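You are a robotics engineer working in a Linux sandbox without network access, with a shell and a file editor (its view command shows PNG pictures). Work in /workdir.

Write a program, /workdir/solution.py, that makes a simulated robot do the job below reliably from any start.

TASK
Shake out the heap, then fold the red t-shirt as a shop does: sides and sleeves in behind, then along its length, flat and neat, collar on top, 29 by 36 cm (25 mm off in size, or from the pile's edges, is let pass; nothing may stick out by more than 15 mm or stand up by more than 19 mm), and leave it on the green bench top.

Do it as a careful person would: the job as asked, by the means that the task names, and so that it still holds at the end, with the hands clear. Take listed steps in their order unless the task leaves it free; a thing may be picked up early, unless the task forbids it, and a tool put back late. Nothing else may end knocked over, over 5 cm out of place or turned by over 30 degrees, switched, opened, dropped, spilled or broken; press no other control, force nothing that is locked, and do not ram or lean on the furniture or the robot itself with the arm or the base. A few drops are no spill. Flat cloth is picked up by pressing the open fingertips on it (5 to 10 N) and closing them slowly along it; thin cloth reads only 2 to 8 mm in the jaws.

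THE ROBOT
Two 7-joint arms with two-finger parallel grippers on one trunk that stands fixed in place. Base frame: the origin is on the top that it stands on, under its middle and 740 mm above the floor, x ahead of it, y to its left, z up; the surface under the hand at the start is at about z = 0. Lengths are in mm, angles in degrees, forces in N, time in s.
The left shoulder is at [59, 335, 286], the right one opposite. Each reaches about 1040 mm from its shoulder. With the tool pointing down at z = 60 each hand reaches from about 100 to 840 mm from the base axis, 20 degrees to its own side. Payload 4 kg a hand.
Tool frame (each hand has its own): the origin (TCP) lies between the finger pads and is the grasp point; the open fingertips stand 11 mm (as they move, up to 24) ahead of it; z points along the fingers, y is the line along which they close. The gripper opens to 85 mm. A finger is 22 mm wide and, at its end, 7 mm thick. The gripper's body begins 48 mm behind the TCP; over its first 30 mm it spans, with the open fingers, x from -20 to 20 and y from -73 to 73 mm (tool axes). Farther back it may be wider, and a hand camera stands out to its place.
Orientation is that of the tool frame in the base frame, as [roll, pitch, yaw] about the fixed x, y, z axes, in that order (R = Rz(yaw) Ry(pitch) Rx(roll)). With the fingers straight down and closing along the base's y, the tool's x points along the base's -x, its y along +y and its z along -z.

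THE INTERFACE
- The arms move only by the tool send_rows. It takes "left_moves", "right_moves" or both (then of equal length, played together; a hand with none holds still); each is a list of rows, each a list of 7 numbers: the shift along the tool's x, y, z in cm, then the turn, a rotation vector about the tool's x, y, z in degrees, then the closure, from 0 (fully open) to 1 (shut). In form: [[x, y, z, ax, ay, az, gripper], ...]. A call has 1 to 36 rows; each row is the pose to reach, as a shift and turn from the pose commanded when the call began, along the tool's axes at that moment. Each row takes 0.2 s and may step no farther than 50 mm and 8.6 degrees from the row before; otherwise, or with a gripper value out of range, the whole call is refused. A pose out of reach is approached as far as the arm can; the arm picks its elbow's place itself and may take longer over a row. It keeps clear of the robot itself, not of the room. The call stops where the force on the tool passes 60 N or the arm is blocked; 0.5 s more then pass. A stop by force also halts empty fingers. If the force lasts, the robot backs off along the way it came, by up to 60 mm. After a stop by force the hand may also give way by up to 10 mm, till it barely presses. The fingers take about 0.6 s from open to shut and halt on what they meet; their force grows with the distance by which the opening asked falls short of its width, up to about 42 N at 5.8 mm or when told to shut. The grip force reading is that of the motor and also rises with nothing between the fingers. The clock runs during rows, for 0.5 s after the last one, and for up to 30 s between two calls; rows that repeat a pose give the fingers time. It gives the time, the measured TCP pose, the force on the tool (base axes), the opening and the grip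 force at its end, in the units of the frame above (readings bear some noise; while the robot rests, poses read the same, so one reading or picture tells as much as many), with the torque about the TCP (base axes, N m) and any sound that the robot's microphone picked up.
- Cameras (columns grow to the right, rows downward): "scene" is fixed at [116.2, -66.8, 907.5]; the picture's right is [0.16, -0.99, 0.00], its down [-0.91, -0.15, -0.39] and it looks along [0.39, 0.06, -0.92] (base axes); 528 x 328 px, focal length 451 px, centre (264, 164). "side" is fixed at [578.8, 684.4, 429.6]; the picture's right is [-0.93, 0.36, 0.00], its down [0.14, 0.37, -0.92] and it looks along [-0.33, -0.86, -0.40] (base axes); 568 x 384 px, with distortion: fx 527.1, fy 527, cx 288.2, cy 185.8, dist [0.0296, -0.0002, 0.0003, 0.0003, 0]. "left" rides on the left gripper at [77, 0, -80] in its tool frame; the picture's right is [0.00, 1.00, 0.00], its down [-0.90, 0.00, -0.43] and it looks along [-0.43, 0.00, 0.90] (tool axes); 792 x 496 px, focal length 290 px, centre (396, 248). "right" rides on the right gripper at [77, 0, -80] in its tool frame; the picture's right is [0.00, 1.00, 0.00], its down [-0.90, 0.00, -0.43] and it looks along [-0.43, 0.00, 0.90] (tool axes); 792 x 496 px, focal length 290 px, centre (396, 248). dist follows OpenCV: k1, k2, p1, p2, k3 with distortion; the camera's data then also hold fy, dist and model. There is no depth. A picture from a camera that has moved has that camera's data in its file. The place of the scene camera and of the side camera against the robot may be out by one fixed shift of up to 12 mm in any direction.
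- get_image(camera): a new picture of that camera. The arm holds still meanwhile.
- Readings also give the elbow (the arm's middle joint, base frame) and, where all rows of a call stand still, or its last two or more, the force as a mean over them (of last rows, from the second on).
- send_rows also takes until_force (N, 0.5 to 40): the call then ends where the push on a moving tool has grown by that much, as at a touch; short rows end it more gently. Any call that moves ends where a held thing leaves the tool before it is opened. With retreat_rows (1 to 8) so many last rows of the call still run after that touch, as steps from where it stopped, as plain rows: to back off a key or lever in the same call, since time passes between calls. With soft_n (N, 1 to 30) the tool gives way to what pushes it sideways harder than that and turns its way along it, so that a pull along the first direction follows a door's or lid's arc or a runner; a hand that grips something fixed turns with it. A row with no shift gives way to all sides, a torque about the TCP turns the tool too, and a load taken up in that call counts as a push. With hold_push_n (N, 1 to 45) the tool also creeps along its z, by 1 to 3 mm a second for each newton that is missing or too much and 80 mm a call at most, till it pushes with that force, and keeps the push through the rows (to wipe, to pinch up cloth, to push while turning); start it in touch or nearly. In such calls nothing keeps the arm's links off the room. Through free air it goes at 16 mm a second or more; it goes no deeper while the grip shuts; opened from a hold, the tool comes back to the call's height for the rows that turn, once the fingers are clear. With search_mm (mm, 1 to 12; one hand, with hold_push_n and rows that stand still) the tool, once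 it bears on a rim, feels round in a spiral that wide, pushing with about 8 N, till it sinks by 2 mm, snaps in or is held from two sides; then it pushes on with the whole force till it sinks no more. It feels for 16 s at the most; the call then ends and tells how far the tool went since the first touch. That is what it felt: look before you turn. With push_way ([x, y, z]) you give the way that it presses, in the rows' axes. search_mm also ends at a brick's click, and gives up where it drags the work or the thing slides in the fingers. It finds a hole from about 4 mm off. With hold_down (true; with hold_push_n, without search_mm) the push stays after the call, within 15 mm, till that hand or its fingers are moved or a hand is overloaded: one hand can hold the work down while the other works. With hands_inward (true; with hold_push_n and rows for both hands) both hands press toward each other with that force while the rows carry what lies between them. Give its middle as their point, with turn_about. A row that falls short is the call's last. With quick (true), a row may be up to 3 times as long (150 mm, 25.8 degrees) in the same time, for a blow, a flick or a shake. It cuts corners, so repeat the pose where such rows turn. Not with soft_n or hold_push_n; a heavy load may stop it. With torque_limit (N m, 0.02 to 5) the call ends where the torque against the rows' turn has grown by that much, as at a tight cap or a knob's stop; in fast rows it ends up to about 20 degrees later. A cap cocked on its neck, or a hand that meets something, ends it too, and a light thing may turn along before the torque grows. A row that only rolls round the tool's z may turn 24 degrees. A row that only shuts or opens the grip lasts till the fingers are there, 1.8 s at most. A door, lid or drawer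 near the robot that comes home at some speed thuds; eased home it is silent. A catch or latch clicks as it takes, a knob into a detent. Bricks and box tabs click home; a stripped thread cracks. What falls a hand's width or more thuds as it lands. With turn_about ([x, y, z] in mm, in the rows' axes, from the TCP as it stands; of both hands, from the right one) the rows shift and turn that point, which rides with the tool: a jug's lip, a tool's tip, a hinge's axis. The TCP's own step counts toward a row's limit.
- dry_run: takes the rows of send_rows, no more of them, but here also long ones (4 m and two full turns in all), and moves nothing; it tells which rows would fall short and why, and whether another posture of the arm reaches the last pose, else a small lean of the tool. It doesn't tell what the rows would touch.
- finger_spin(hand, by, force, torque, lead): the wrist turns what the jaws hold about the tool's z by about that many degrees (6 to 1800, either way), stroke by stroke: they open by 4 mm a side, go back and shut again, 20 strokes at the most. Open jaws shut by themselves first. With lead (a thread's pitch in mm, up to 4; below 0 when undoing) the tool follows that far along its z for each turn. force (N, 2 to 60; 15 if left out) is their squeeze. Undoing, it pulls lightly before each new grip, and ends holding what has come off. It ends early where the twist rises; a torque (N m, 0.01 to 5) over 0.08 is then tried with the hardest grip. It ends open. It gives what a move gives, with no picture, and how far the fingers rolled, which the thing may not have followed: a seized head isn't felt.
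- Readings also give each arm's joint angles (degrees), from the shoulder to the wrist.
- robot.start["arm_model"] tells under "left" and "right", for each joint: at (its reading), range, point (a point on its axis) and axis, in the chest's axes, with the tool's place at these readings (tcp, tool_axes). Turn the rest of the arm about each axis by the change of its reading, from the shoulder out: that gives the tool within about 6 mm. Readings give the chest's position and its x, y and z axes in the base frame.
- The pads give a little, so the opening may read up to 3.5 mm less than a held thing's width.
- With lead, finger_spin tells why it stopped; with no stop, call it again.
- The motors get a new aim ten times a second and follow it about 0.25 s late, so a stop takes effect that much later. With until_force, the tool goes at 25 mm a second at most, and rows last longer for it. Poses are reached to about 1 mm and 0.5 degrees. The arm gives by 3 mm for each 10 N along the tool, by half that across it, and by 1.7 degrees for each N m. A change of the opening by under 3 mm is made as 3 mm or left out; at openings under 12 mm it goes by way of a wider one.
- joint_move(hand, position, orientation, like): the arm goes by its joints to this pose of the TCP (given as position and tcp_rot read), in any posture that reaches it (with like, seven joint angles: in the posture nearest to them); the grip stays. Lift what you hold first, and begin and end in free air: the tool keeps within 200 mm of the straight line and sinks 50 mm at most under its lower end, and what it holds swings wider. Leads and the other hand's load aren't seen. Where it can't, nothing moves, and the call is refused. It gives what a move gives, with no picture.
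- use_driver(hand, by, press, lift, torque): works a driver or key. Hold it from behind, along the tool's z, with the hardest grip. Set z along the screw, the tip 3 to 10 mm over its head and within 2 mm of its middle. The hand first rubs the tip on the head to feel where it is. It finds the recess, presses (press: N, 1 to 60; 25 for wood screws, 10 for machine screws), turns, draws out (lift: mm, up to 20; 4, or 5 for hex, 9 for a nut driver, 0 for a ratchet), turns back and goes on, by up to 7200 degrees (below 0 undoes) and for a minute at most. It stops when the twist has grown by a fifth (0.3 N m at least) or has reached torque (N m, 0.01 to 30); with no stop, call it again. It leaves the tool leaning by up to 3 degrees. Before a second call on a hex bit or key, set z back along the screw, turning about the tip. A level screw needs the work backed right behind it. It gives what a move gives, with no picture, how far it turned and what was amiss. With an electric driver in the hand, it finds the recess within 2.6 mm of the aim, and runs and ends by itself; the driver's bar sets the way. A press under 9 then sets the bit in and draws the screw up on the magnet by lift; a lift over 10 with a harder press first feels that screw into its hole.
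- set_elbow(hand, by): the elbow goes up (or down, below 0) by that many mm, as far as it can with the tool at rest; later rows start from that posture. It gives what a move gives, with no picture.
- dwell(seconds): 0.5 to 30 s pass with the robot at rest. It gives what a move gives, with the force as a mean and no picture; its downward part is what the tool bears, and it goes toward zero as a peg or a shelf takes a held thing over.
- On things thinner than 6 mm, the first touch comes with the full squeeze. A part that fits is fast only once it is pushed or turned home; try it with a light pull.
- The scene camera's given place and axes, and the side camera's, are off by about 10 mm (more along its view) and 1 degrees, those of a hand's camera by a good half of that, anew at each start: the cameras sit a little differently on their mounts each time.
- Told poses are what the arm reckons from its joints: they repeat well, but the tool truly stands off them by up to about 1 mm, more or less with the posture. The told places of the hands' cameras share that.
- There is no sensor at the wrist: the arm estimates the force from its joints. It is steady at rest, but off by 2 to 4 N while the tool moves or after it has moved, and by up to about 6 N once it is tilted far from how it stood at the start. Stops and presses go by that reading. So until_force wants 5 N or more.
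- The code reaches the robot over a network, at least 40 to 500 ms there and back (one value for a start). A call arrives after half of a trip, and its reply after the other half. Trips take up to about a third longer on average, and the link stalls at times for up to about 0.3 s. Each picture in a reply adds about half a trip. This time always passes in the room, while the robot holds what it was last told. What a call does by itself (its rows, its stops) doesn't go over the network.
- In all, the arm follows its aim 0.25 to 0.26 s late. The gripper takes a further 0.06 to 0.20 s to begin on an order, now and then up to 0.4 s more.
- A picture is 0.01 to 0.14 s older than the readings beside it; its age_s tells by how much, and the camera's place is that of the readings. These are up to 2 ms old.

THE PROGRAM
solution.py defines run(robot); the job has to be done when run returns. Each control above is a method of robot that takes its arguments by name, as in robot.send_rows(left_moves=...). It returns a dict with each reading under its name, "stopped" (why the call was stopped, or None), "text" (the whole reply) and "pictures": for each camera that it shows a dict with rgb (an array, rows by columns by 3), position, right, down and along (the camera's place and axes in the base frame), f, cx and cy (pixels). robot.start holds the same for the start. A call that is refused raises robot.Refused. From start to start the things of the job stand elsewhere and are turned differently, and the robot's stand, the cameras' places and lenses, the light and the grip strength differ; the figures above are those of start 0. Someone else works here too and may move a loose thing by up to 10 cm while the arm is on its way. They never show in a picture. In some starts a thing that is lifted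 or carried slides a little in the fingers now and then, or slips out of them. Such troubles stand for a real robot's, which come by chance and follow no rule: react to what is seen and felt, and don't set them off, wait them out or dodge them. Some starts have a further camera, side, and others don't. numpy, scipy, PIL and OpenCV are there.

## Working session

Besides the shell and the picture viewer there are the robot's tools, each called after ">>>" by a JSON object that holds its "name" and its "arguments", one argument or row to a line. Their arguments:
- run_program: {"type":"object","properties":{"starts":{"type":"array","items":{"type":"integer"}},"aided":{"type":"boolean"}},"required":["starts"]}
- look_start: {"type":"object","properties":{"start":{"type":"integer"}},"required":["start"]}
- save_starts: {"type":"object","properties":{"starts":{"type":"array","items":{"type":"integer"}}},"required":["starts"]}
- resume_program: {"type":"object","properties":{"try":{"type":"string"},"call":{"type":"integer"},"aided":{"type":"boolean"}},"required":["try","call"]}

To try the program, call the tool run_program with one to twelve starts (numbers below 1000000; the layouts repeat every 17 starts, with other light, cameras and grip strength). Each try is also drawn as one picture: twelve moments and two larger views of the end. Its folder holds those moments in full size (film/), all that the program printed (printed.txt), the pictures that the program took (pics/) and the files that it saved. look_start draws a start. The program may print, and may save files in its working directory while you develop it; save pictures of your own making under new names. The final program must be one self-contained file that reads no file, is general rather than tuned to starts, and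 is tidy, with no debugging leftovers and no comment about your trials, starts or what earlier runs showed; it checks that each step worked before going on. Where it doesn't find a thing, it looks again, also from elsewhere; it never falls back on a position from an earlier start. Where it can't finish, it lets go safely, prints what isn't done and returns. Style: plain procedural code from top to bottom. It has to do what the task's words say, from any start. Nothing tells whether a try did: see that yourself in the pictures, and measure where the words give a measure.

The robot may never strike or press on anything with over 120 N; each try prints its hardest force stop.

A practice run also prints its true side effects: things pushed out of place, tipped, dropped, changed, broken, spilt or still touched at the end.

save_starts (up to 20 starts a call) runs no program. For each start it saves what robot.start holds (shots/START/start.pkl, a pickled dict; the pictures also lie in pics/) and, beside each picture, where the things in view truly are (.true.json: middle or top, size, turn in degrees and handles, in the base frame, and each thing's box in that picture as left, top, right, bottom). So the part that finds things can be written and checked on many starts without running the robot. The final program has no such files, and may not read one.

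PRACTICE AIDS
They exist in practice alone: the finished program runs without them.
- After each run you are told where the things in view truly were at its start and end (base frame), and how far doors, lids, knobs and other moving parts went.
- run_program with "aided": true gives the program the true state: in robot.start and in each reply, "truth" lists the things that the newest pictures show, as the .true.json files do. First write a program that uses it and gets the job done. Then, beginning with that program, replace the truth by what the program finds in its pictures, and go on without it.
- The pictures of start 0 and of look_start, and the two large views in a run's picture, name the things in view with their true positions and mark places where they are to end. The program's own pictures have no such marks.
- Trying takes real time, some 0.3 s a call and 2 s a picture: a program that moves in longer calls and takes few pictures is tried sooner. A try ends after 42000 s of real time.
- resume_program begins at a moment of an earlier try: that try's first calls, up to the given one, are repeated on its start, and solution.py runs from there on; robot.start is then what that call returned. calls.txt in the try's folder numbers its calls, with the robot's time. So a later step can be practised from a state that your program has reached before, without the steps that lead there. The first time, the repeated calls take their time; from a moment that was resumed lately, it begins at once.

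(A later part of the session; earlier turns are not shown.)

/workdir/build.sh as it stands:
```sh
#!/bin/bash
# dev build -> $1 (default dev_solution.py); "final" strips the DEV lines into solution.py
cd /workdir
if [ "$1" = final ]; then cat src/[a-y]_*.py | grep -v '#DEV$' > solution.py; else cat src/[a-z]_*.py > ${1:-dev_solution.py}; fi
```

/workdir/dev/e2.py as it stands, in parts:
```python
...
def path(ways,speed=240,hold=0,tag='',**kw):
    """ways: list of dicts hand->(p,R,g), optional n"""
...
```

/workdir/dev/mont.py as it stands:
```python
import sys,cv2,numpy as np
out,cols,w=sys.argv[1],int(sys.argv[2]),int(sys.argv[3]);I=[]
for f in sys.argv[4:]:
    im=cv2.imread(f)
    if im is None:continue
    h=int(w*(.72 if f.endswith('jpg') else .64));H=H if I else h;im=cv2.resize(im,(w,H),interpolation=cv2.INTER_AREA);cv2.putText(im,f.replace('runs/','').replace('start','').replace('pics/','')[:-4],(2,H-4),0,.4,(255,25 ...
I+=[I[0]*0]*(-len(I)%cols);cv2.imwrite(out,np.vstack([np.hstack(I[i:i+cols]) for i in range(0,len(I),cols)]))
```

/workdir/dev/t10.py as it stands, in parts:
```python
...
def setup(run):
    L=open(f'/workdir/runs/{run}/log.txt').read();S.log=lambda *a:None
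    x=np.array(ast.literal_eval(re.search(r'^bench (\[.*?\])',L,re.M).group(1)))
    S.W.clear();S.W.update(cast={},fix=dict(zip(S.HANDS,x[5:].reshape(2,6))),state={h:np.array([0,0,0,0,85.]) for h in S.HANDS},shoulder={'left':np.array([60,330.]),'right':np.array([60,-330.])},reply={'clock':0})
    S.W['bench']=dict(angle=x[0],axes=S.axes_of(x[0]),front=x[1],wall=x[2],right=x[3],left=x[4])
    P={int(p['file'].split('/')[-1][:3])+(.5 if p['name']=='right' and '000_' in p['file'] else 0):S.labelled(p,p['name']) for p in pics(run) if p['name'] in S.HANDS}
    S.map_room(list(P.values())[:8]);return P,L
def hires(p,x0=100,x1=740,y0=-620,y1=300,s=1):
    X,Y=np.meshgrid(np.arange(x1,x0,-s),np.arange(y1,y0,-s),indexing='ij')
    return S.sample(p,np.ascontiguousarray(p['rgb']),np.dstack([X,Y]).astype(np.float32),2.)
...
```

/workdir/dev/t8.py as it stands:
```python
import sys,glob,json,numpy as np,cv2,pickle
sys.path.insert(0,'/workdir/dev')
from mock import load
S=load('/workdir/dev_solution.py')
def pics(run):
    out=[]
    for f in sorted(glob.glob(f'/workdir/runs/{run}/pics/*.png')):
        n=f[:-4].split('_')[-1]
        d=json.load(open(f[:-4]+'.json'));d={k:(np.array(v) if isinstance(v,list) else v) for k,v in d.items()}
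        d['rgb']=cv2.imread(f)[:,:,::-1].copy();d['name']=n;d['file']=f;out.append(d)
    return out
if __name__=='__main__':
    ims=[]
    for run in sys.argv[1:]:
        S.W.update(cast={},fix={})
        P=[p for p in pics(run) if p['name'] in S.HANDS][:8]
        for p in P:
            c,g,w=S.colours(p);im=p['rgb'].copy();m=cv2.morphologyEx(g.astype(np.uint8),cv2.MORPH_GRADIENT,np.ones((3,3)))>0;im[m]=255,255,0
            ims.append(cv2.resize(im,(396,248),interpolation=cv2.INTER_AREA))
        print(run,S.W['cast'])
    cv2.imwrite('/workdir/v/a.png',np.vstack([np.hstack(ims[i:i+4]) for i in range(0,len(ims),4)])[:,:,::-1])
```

```bash
cd /workdir; R=runs/010_start11/pics; python3 dev/mont.py v/a.png 3 640 $R/083_side.png $R/091_side.png $R/095_side.png $R/099_side.png $R/109_side.png $R/119_side.png $R/123_side.png $R/127_side.png $R/136_side.png; cat dev/t10.py
```

```text
import sys,re; sys.path.insert(0,'/workdir/dev')
from t8 import *
import ast
def setup(run):
    L=open(f'/workdir/runs/{run}/log.txt').read();S.log=lambda *a:None
    x=np.array(ast.literal_eval(re.search(r'^bench (\[.*?\])',L,re.M).group(1)))
    S.W.clear();S.W.update(cast={},fix=dict(zip(S.HANDS,x[5:].reshape(2,6))),state={h:np.array([0,0,0,0,85.]) for h in S.HANDS},shoulder={'left':np.array([60,330.]),'right':np.array([60,-330.])},reply={'clock':0})
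    S.W['bench']=dict(angle=x[0],axes=S.axes_of(x[0]),front=x[1],wall=x[2],right=x[3],left=x[4])
    P={int(p['file'].split('/')[-1][:3])+(.5 if p['name']=='right' and '000_' in p['file'] else 0):S.labelled(p,p['name']) for p in pics(run) if p['name'] in S.HANDS}
    S.map_room(list(P.values())[:8]);return P,L
def hires(p,x0=100,x1=740,y0=-620,y1=300,s=1):
    X,Y=np.meshgrid(np.arange(x1,x0,-s),np.arange(y1,y0,-s),indexing='ij')
    return S.sample(p,np.ascontiguousarray(p['rgb']),np.dstack([X,Y]).astype(np.float32),2.)
if __name__=='__main__':
    ims=[]
    for a in sys.argv[1:]:
        run,*ks=a.split(':');P,L=setup(run)
        for k in ks:
            im=np.ascontiguousarray(np.uint8(np.clip(hires(P[int(k)])*1.4,0,255)))
            for x in range(100,800,100):
                cv2.putText(im,str(x),(0,740-x),0,.35,(255,255,255))
                for y in range(-600,300,100):cv2.circle(im,(300-y,740-x),1,(255,255,255));cv2.putText(im,str(y),(300-y,10),0,.35,(255,255,255))
            ims.append(im)
    ims+=[ims[0]*0]*(len(ims)%2)
    cv2.imwrite('/workdir/v/a.png',np.vstack([np.hstack(ims[i:i+2]) for i in range(0,len(ims),2)])[:,:,::-1])
```

View /workdir/v/a.png

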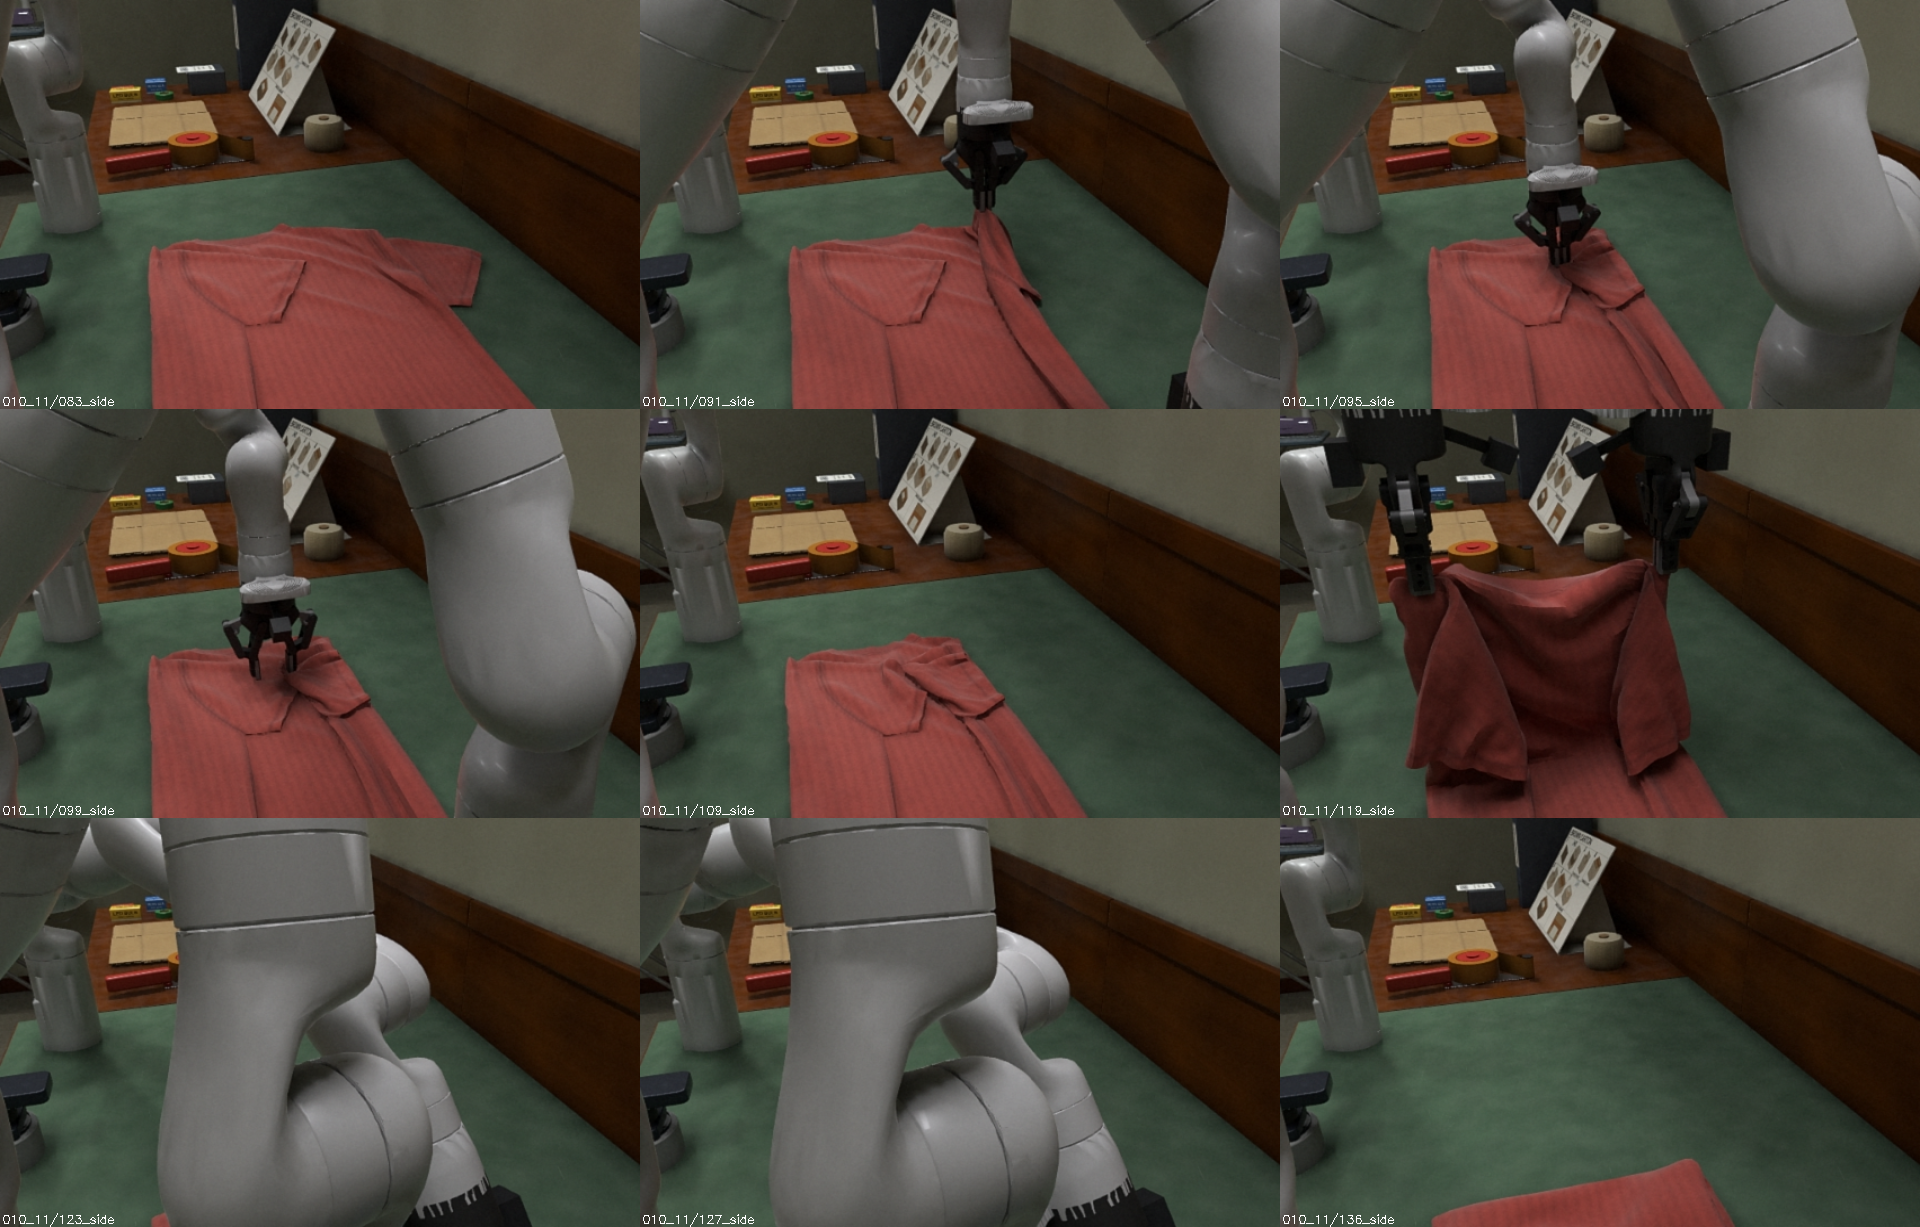

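```bash
cd /workdir; for s in 2 11 12; do python3 dev/mont.py v/m$s.png 4 480 runs/010_start$s/s*.jpg; done; ls runs/010_start2/pics | grep png | tail -34 | tr '\n' ' '; echo; ls runs/010_start12/pics | grep png | tail -34 | tr '\n' ' '; python3 dev/t10.py 010_start11:107:108:134:135
```

```text
100_left.png 101_right.png 102_side.png 103_scene.png 105_left.png 106_right.png 110_side.png 111_left.png 112_right.png 114_side.png 115_left.png 116_right.png 118_side.png 119_left.png 120_right.png 125_left.png 126_right.png 127_side.png 128_scene.png 130_right.png 131_left.png 135_side.png 136_left.png 137_right.png 139_side.png 140_left.png 141_right.png 143_side.png 144_left.png 145_right.png 149_left.png 150_right.png 151_side.png 152_scene.png 
081_left.png 082_right.png 083_side.png 084_scene.png 086_right.png 087_left.png 091_side.png 092_left.png 093_right.png 095_side.png 096_left.png 097_right.png 099_side.png 100_left.png 101_right.png 106_left.png 107_right.png 108_side.png 109_scene.png 111_right.png 112_left.png 116_side.png 117_left.png 118_right.png 120_side.png 121_left.png 122_right.png 124_side.png 125_left.png 127_right.png 131_left.png 132_right.png 133_side.png 134_scene.png 
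```

View /workdir/v/a.png

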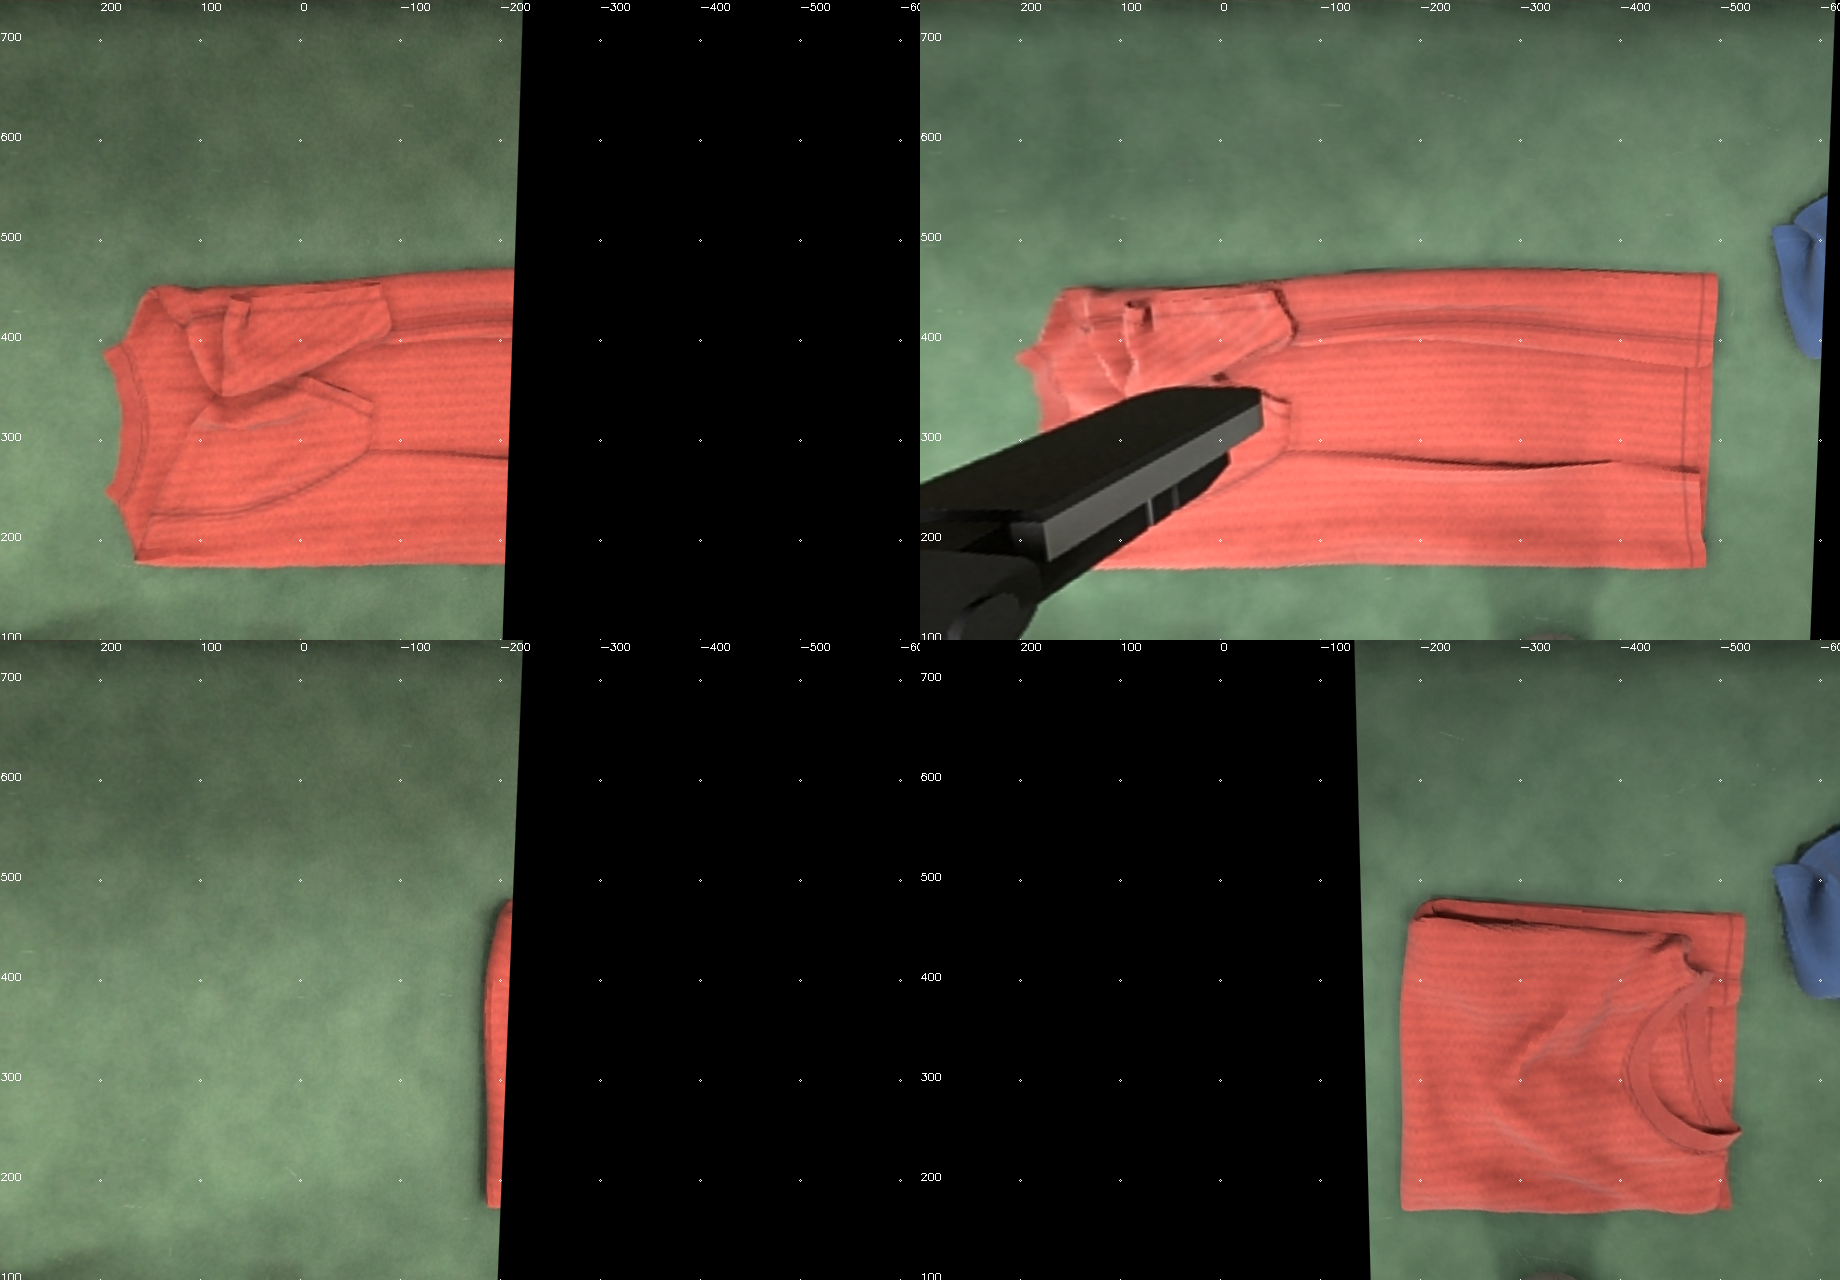

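```bash
cd /workdir; R=runs/010_start2/pics; Q=runs/010_start12/pics; python3 dev/mont.py v/a.png 4 480 $R/102_side.png $R/110_side.png $R/114_side.png $R/118_side.png $R/127_side.png $R/135_side.png $R/139_side.png $R/151_side.png $Q/083_side.png $Q/091_side.png $Q/095_side.png $Q/099_side.png $Q/108_side.png $Q/116_side.png $Q/120_side.png $Q/133_side.png; cp v/a.png v/b.png; python3 - <<'E'
import sys; sys.path.insert(0,'/workdir/dev')
from t10 import *
ims=[]
for run,ks,box in (('010_start2',(100,125,150),[(100,700,-200,300),(100,700,-200,300),(100,700,-600,-100)]),('010_start12',(82,107,131),[(100,700,-250,250),(100,700,-250,250),(100,700,150,650)])):
    P,L=setup(run)
    ims.append(np.hstack([np.uint8(np.clip(hires(P[k],*b)*1.4,0,255)) for k,b in zip(ks,box)]))
cv2.imwrite('/workdir/v/a.png',np.vstack(ims)[:,:,::-1])
E
```

```text
(no output)
```

View /workdir/v/b.png

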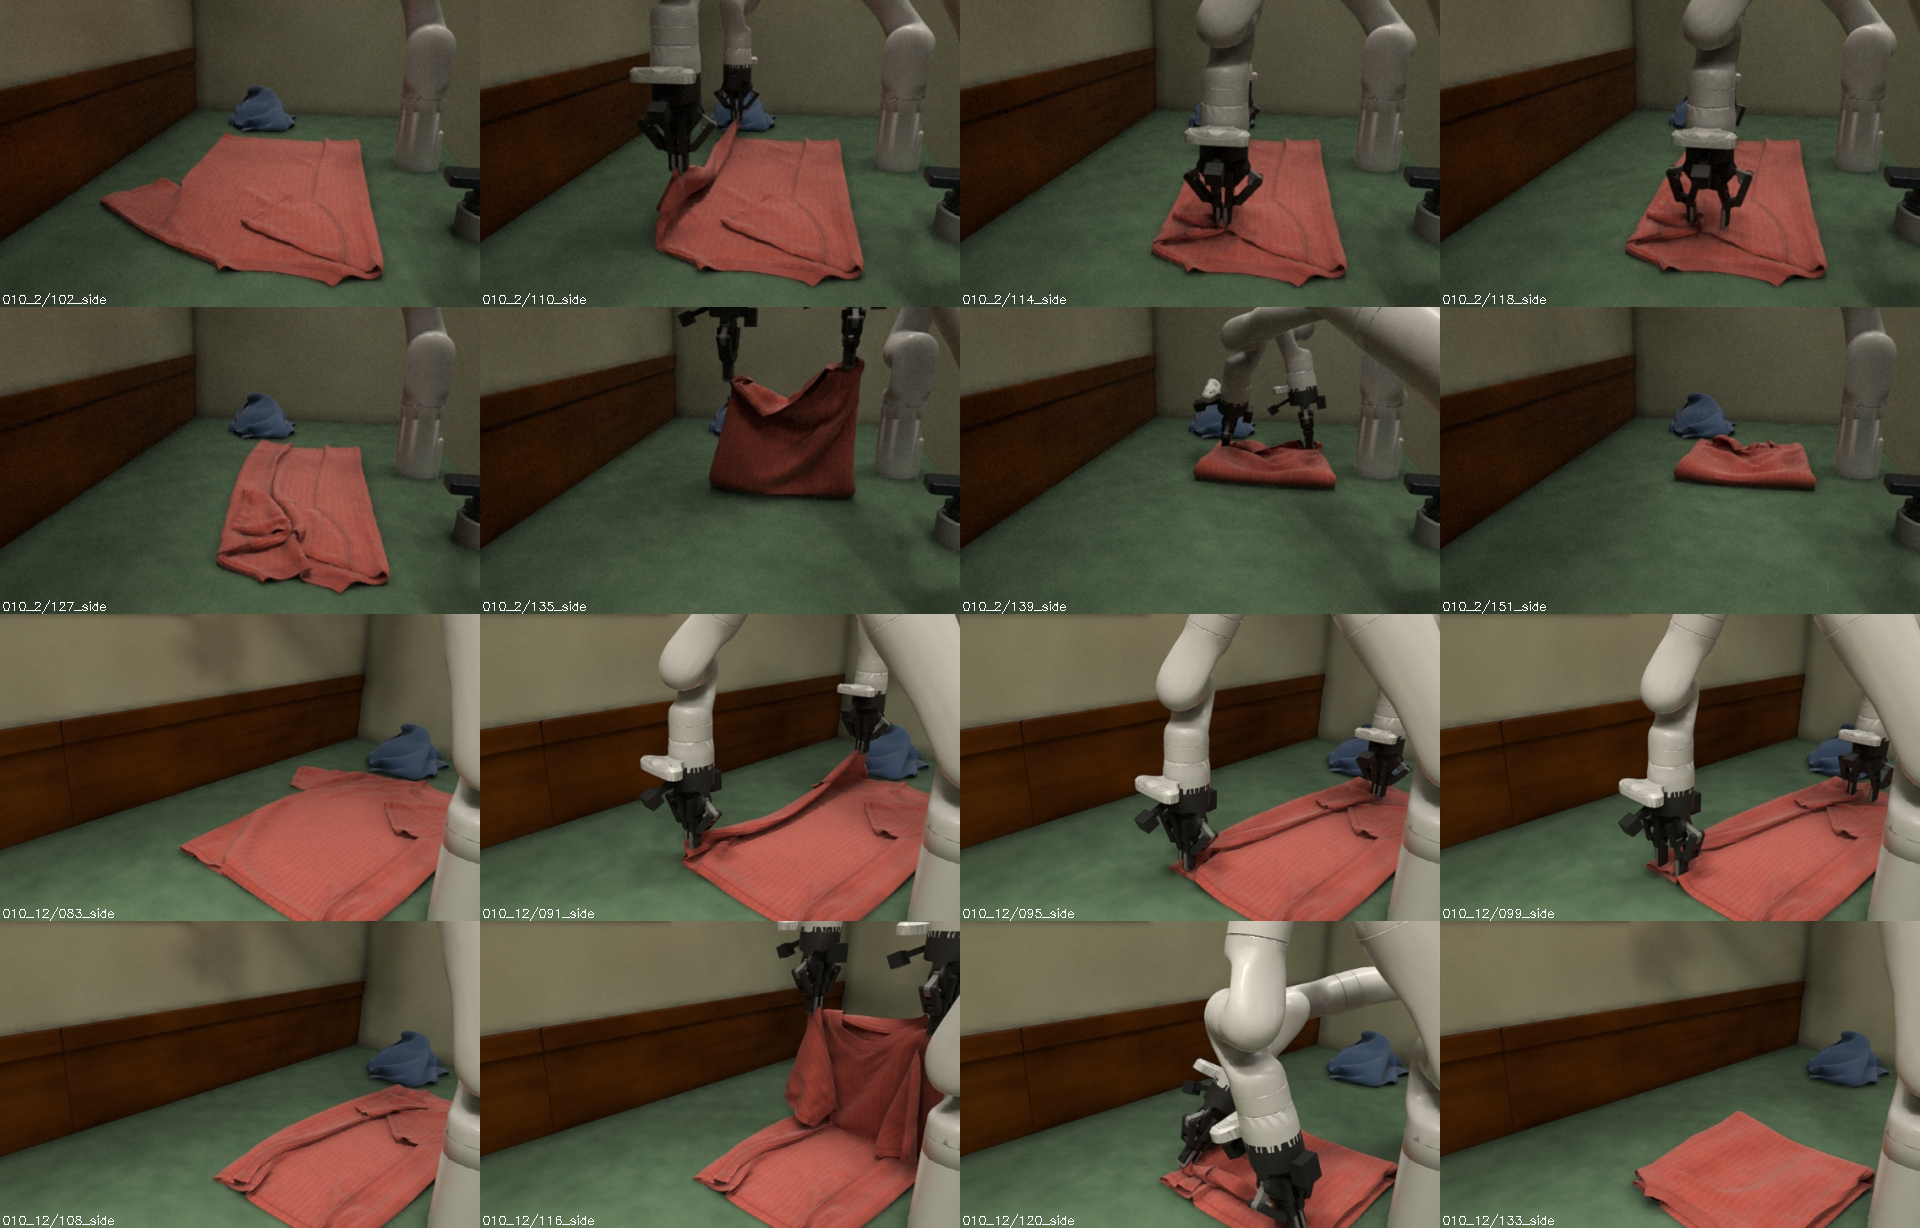

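View /workdir/v/a.png

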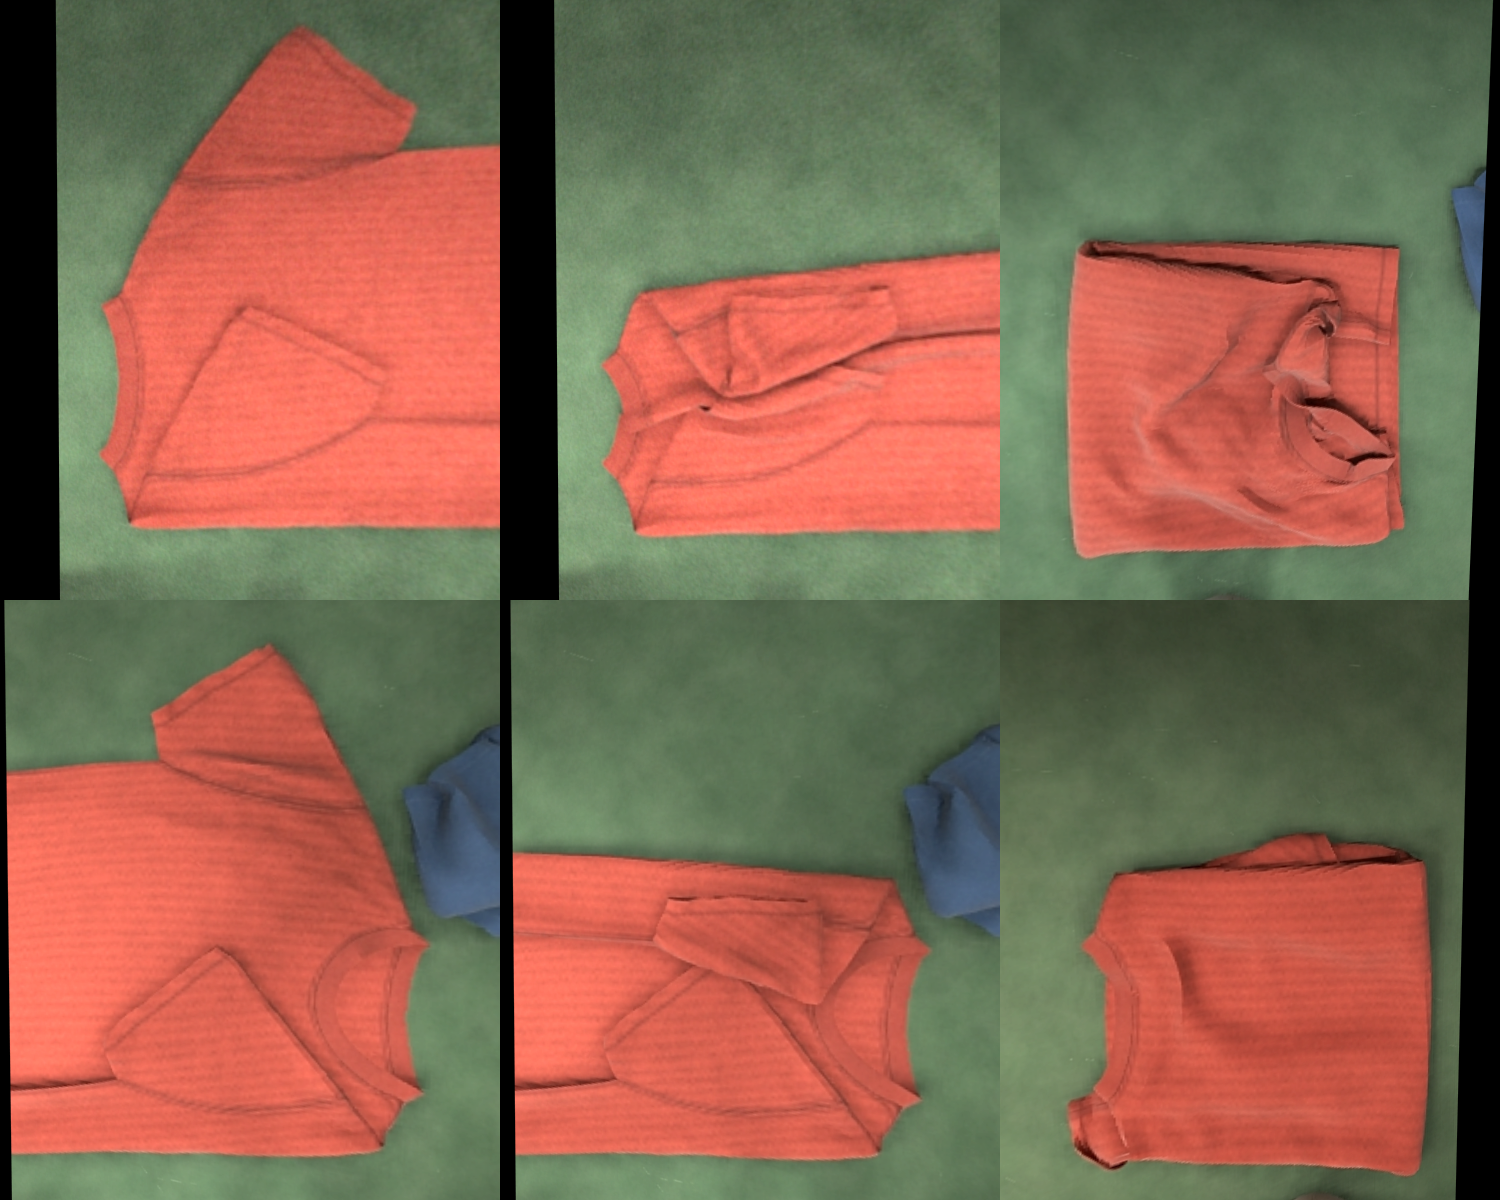

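```bash
cd /workdir; nproc; free -g | head -2; ls dev; wc -l dev/*.c dev/mock*.py; cat dev/m2.sh; for s in 2 11 12 13; do echo == $s; grep -E '=====|TS' runs/010_start$s/log.txt | sed -E "s/.*'centre': (\[[^]]*\]).*'top_z': ([0-9.]*).*'lies_open': ([0-9.]*).*/  c \1 top \2 open \3/" | tr '\n' ';' ; echo; done
```

```text
2
               total        used        free      shared  buff/cache   available
Mem:               3           0           3           0           0           3
an1.py
base0.py
cloth.py
devlog.py
e2.py
e3.py
ed.py
heaps
jit.py
kin.py
kmock.py
m0.py
m2.sh
mock.py
mont.py
motion.py
rect.py
t1.py
t10.py
t11.py
t12.py
t2.py
t3.py
t4.py
t5.py
t6.py
t7.py
t8.py
t9.py
wave1.py
wave2.py
  190 dev/mock.py
  190 total
#!/bin/bash
# m2.sh "layout seed" ... : run mocks two at a time, print short logs
cd /workdir; ./build.sh
printf '%s\n' "$@" | xargs -P2 -I{} sh -c 'set -- {}; OMP_NUM_THREADS=1 OPENBLAS_NUM_THREADS=1 python3 dev/mock.py dev_solution.py $1 $2 > loc/o_$1_$2.txt 2>&1'
for a in "$@"; do set -- $a; echo "######## $a"; grep -E '^(frame|shift|joint_move|=====|TROUBLE|chord|fit|edge|side|strip|pile|neck|risk [0-9][0-9]|choose.*risk [1-9][0-9])' loc/$1_$2/log.txt | grep -v ^neck | cut -c1-${W:-150} | head -${N:-32}; grep -v holds loc/o_$1_$2.txt; done
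== 2
===== heap 17.2;  c [298.0, -120.0, 8.0] top 33.0 open 0.5;===== spread 105.5;  c [568.0, -92.0, 386.0] top 613.0 open 0.12;  c [354.0, -114.0, 5.0] top 34.0 open 0.74;===== hung 151.6;  c [571.0, -127.0, 398.0] top 608.0 open 0.14;  c [359.0, -123.0, 4.0] top 22.0 open 0.76;===== hung 187.2;  c [313.0, -121.0, 8.0] top 36.0 open 0.51;===== strip 211.6;  c [309.0, -327.0, 14.0] top 60.0 open 0.28;===== pile 240.9;
== 11
===== heap 17.5;  c [333.0, -92.0, 5.0] top 30.0 open 0.66;===== spread 76.4;  c [565.0, -97.0, 383.0] top 618.0 open 0.13;  c [367.0, -106.0, 5.0] top 26.0 open 0.77;===== hung 114.5;  c [570.0, -124.0, 399.0] top 606.0 open 0.13;  c [365.0, -127.0, 5.0] top 25.0 open 0.75;===== hung 147.2;  c [331.0, -125.0, 8.0] top 39.0 open 0.56;===== strip 168.5;  c [327.0, -335.0, 14.0] top 48.0 open 0.29;===== pile 208.2;
== 12
===== heap 21.1;  c [300.0, 161.0, 5.0] top 26.0 open 0.64;===== spread 126.0;  c [570.0, 153.0, 386.0] top 619.0 open 0.14;  c [332.0, 153.0, 5.0] top 30.0 open 0.75;===== hung 168.6;  c [295.0, 153.0, 7.0] top 31.0 open 0.55;===== strip 194.1;  c [298.0, 372.0, 13.0] top 46.0 open 0.29;===== pile 230.1;
== 13
===== heap 17.3;  c [298.0, -219.0, 5.0] top 35.0 open 0.62;===== spread 107.4;  c [468.0, -244.0, 386.0] top 622.0 open 0.12;  c [329.0, -255.0, 4.0] top 33.0 open 0.79;===== hung 149.3;  c [470.0, -217.0, 399.0] top 607.0 open 0.13;  c [326.0, -218.0, 5.0] top 24.0 open 0.74;===== hung 182.2;  c [279.0, -220.0, 8.0] top 39.0 open 0.51;===== strip 201.1;  c [451.0, -49.0, 7.0] top 36.0 open 0.53;===== strip 224.3;===== heap 232.1;wc: 'dev/*.c': No such file or directory
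```

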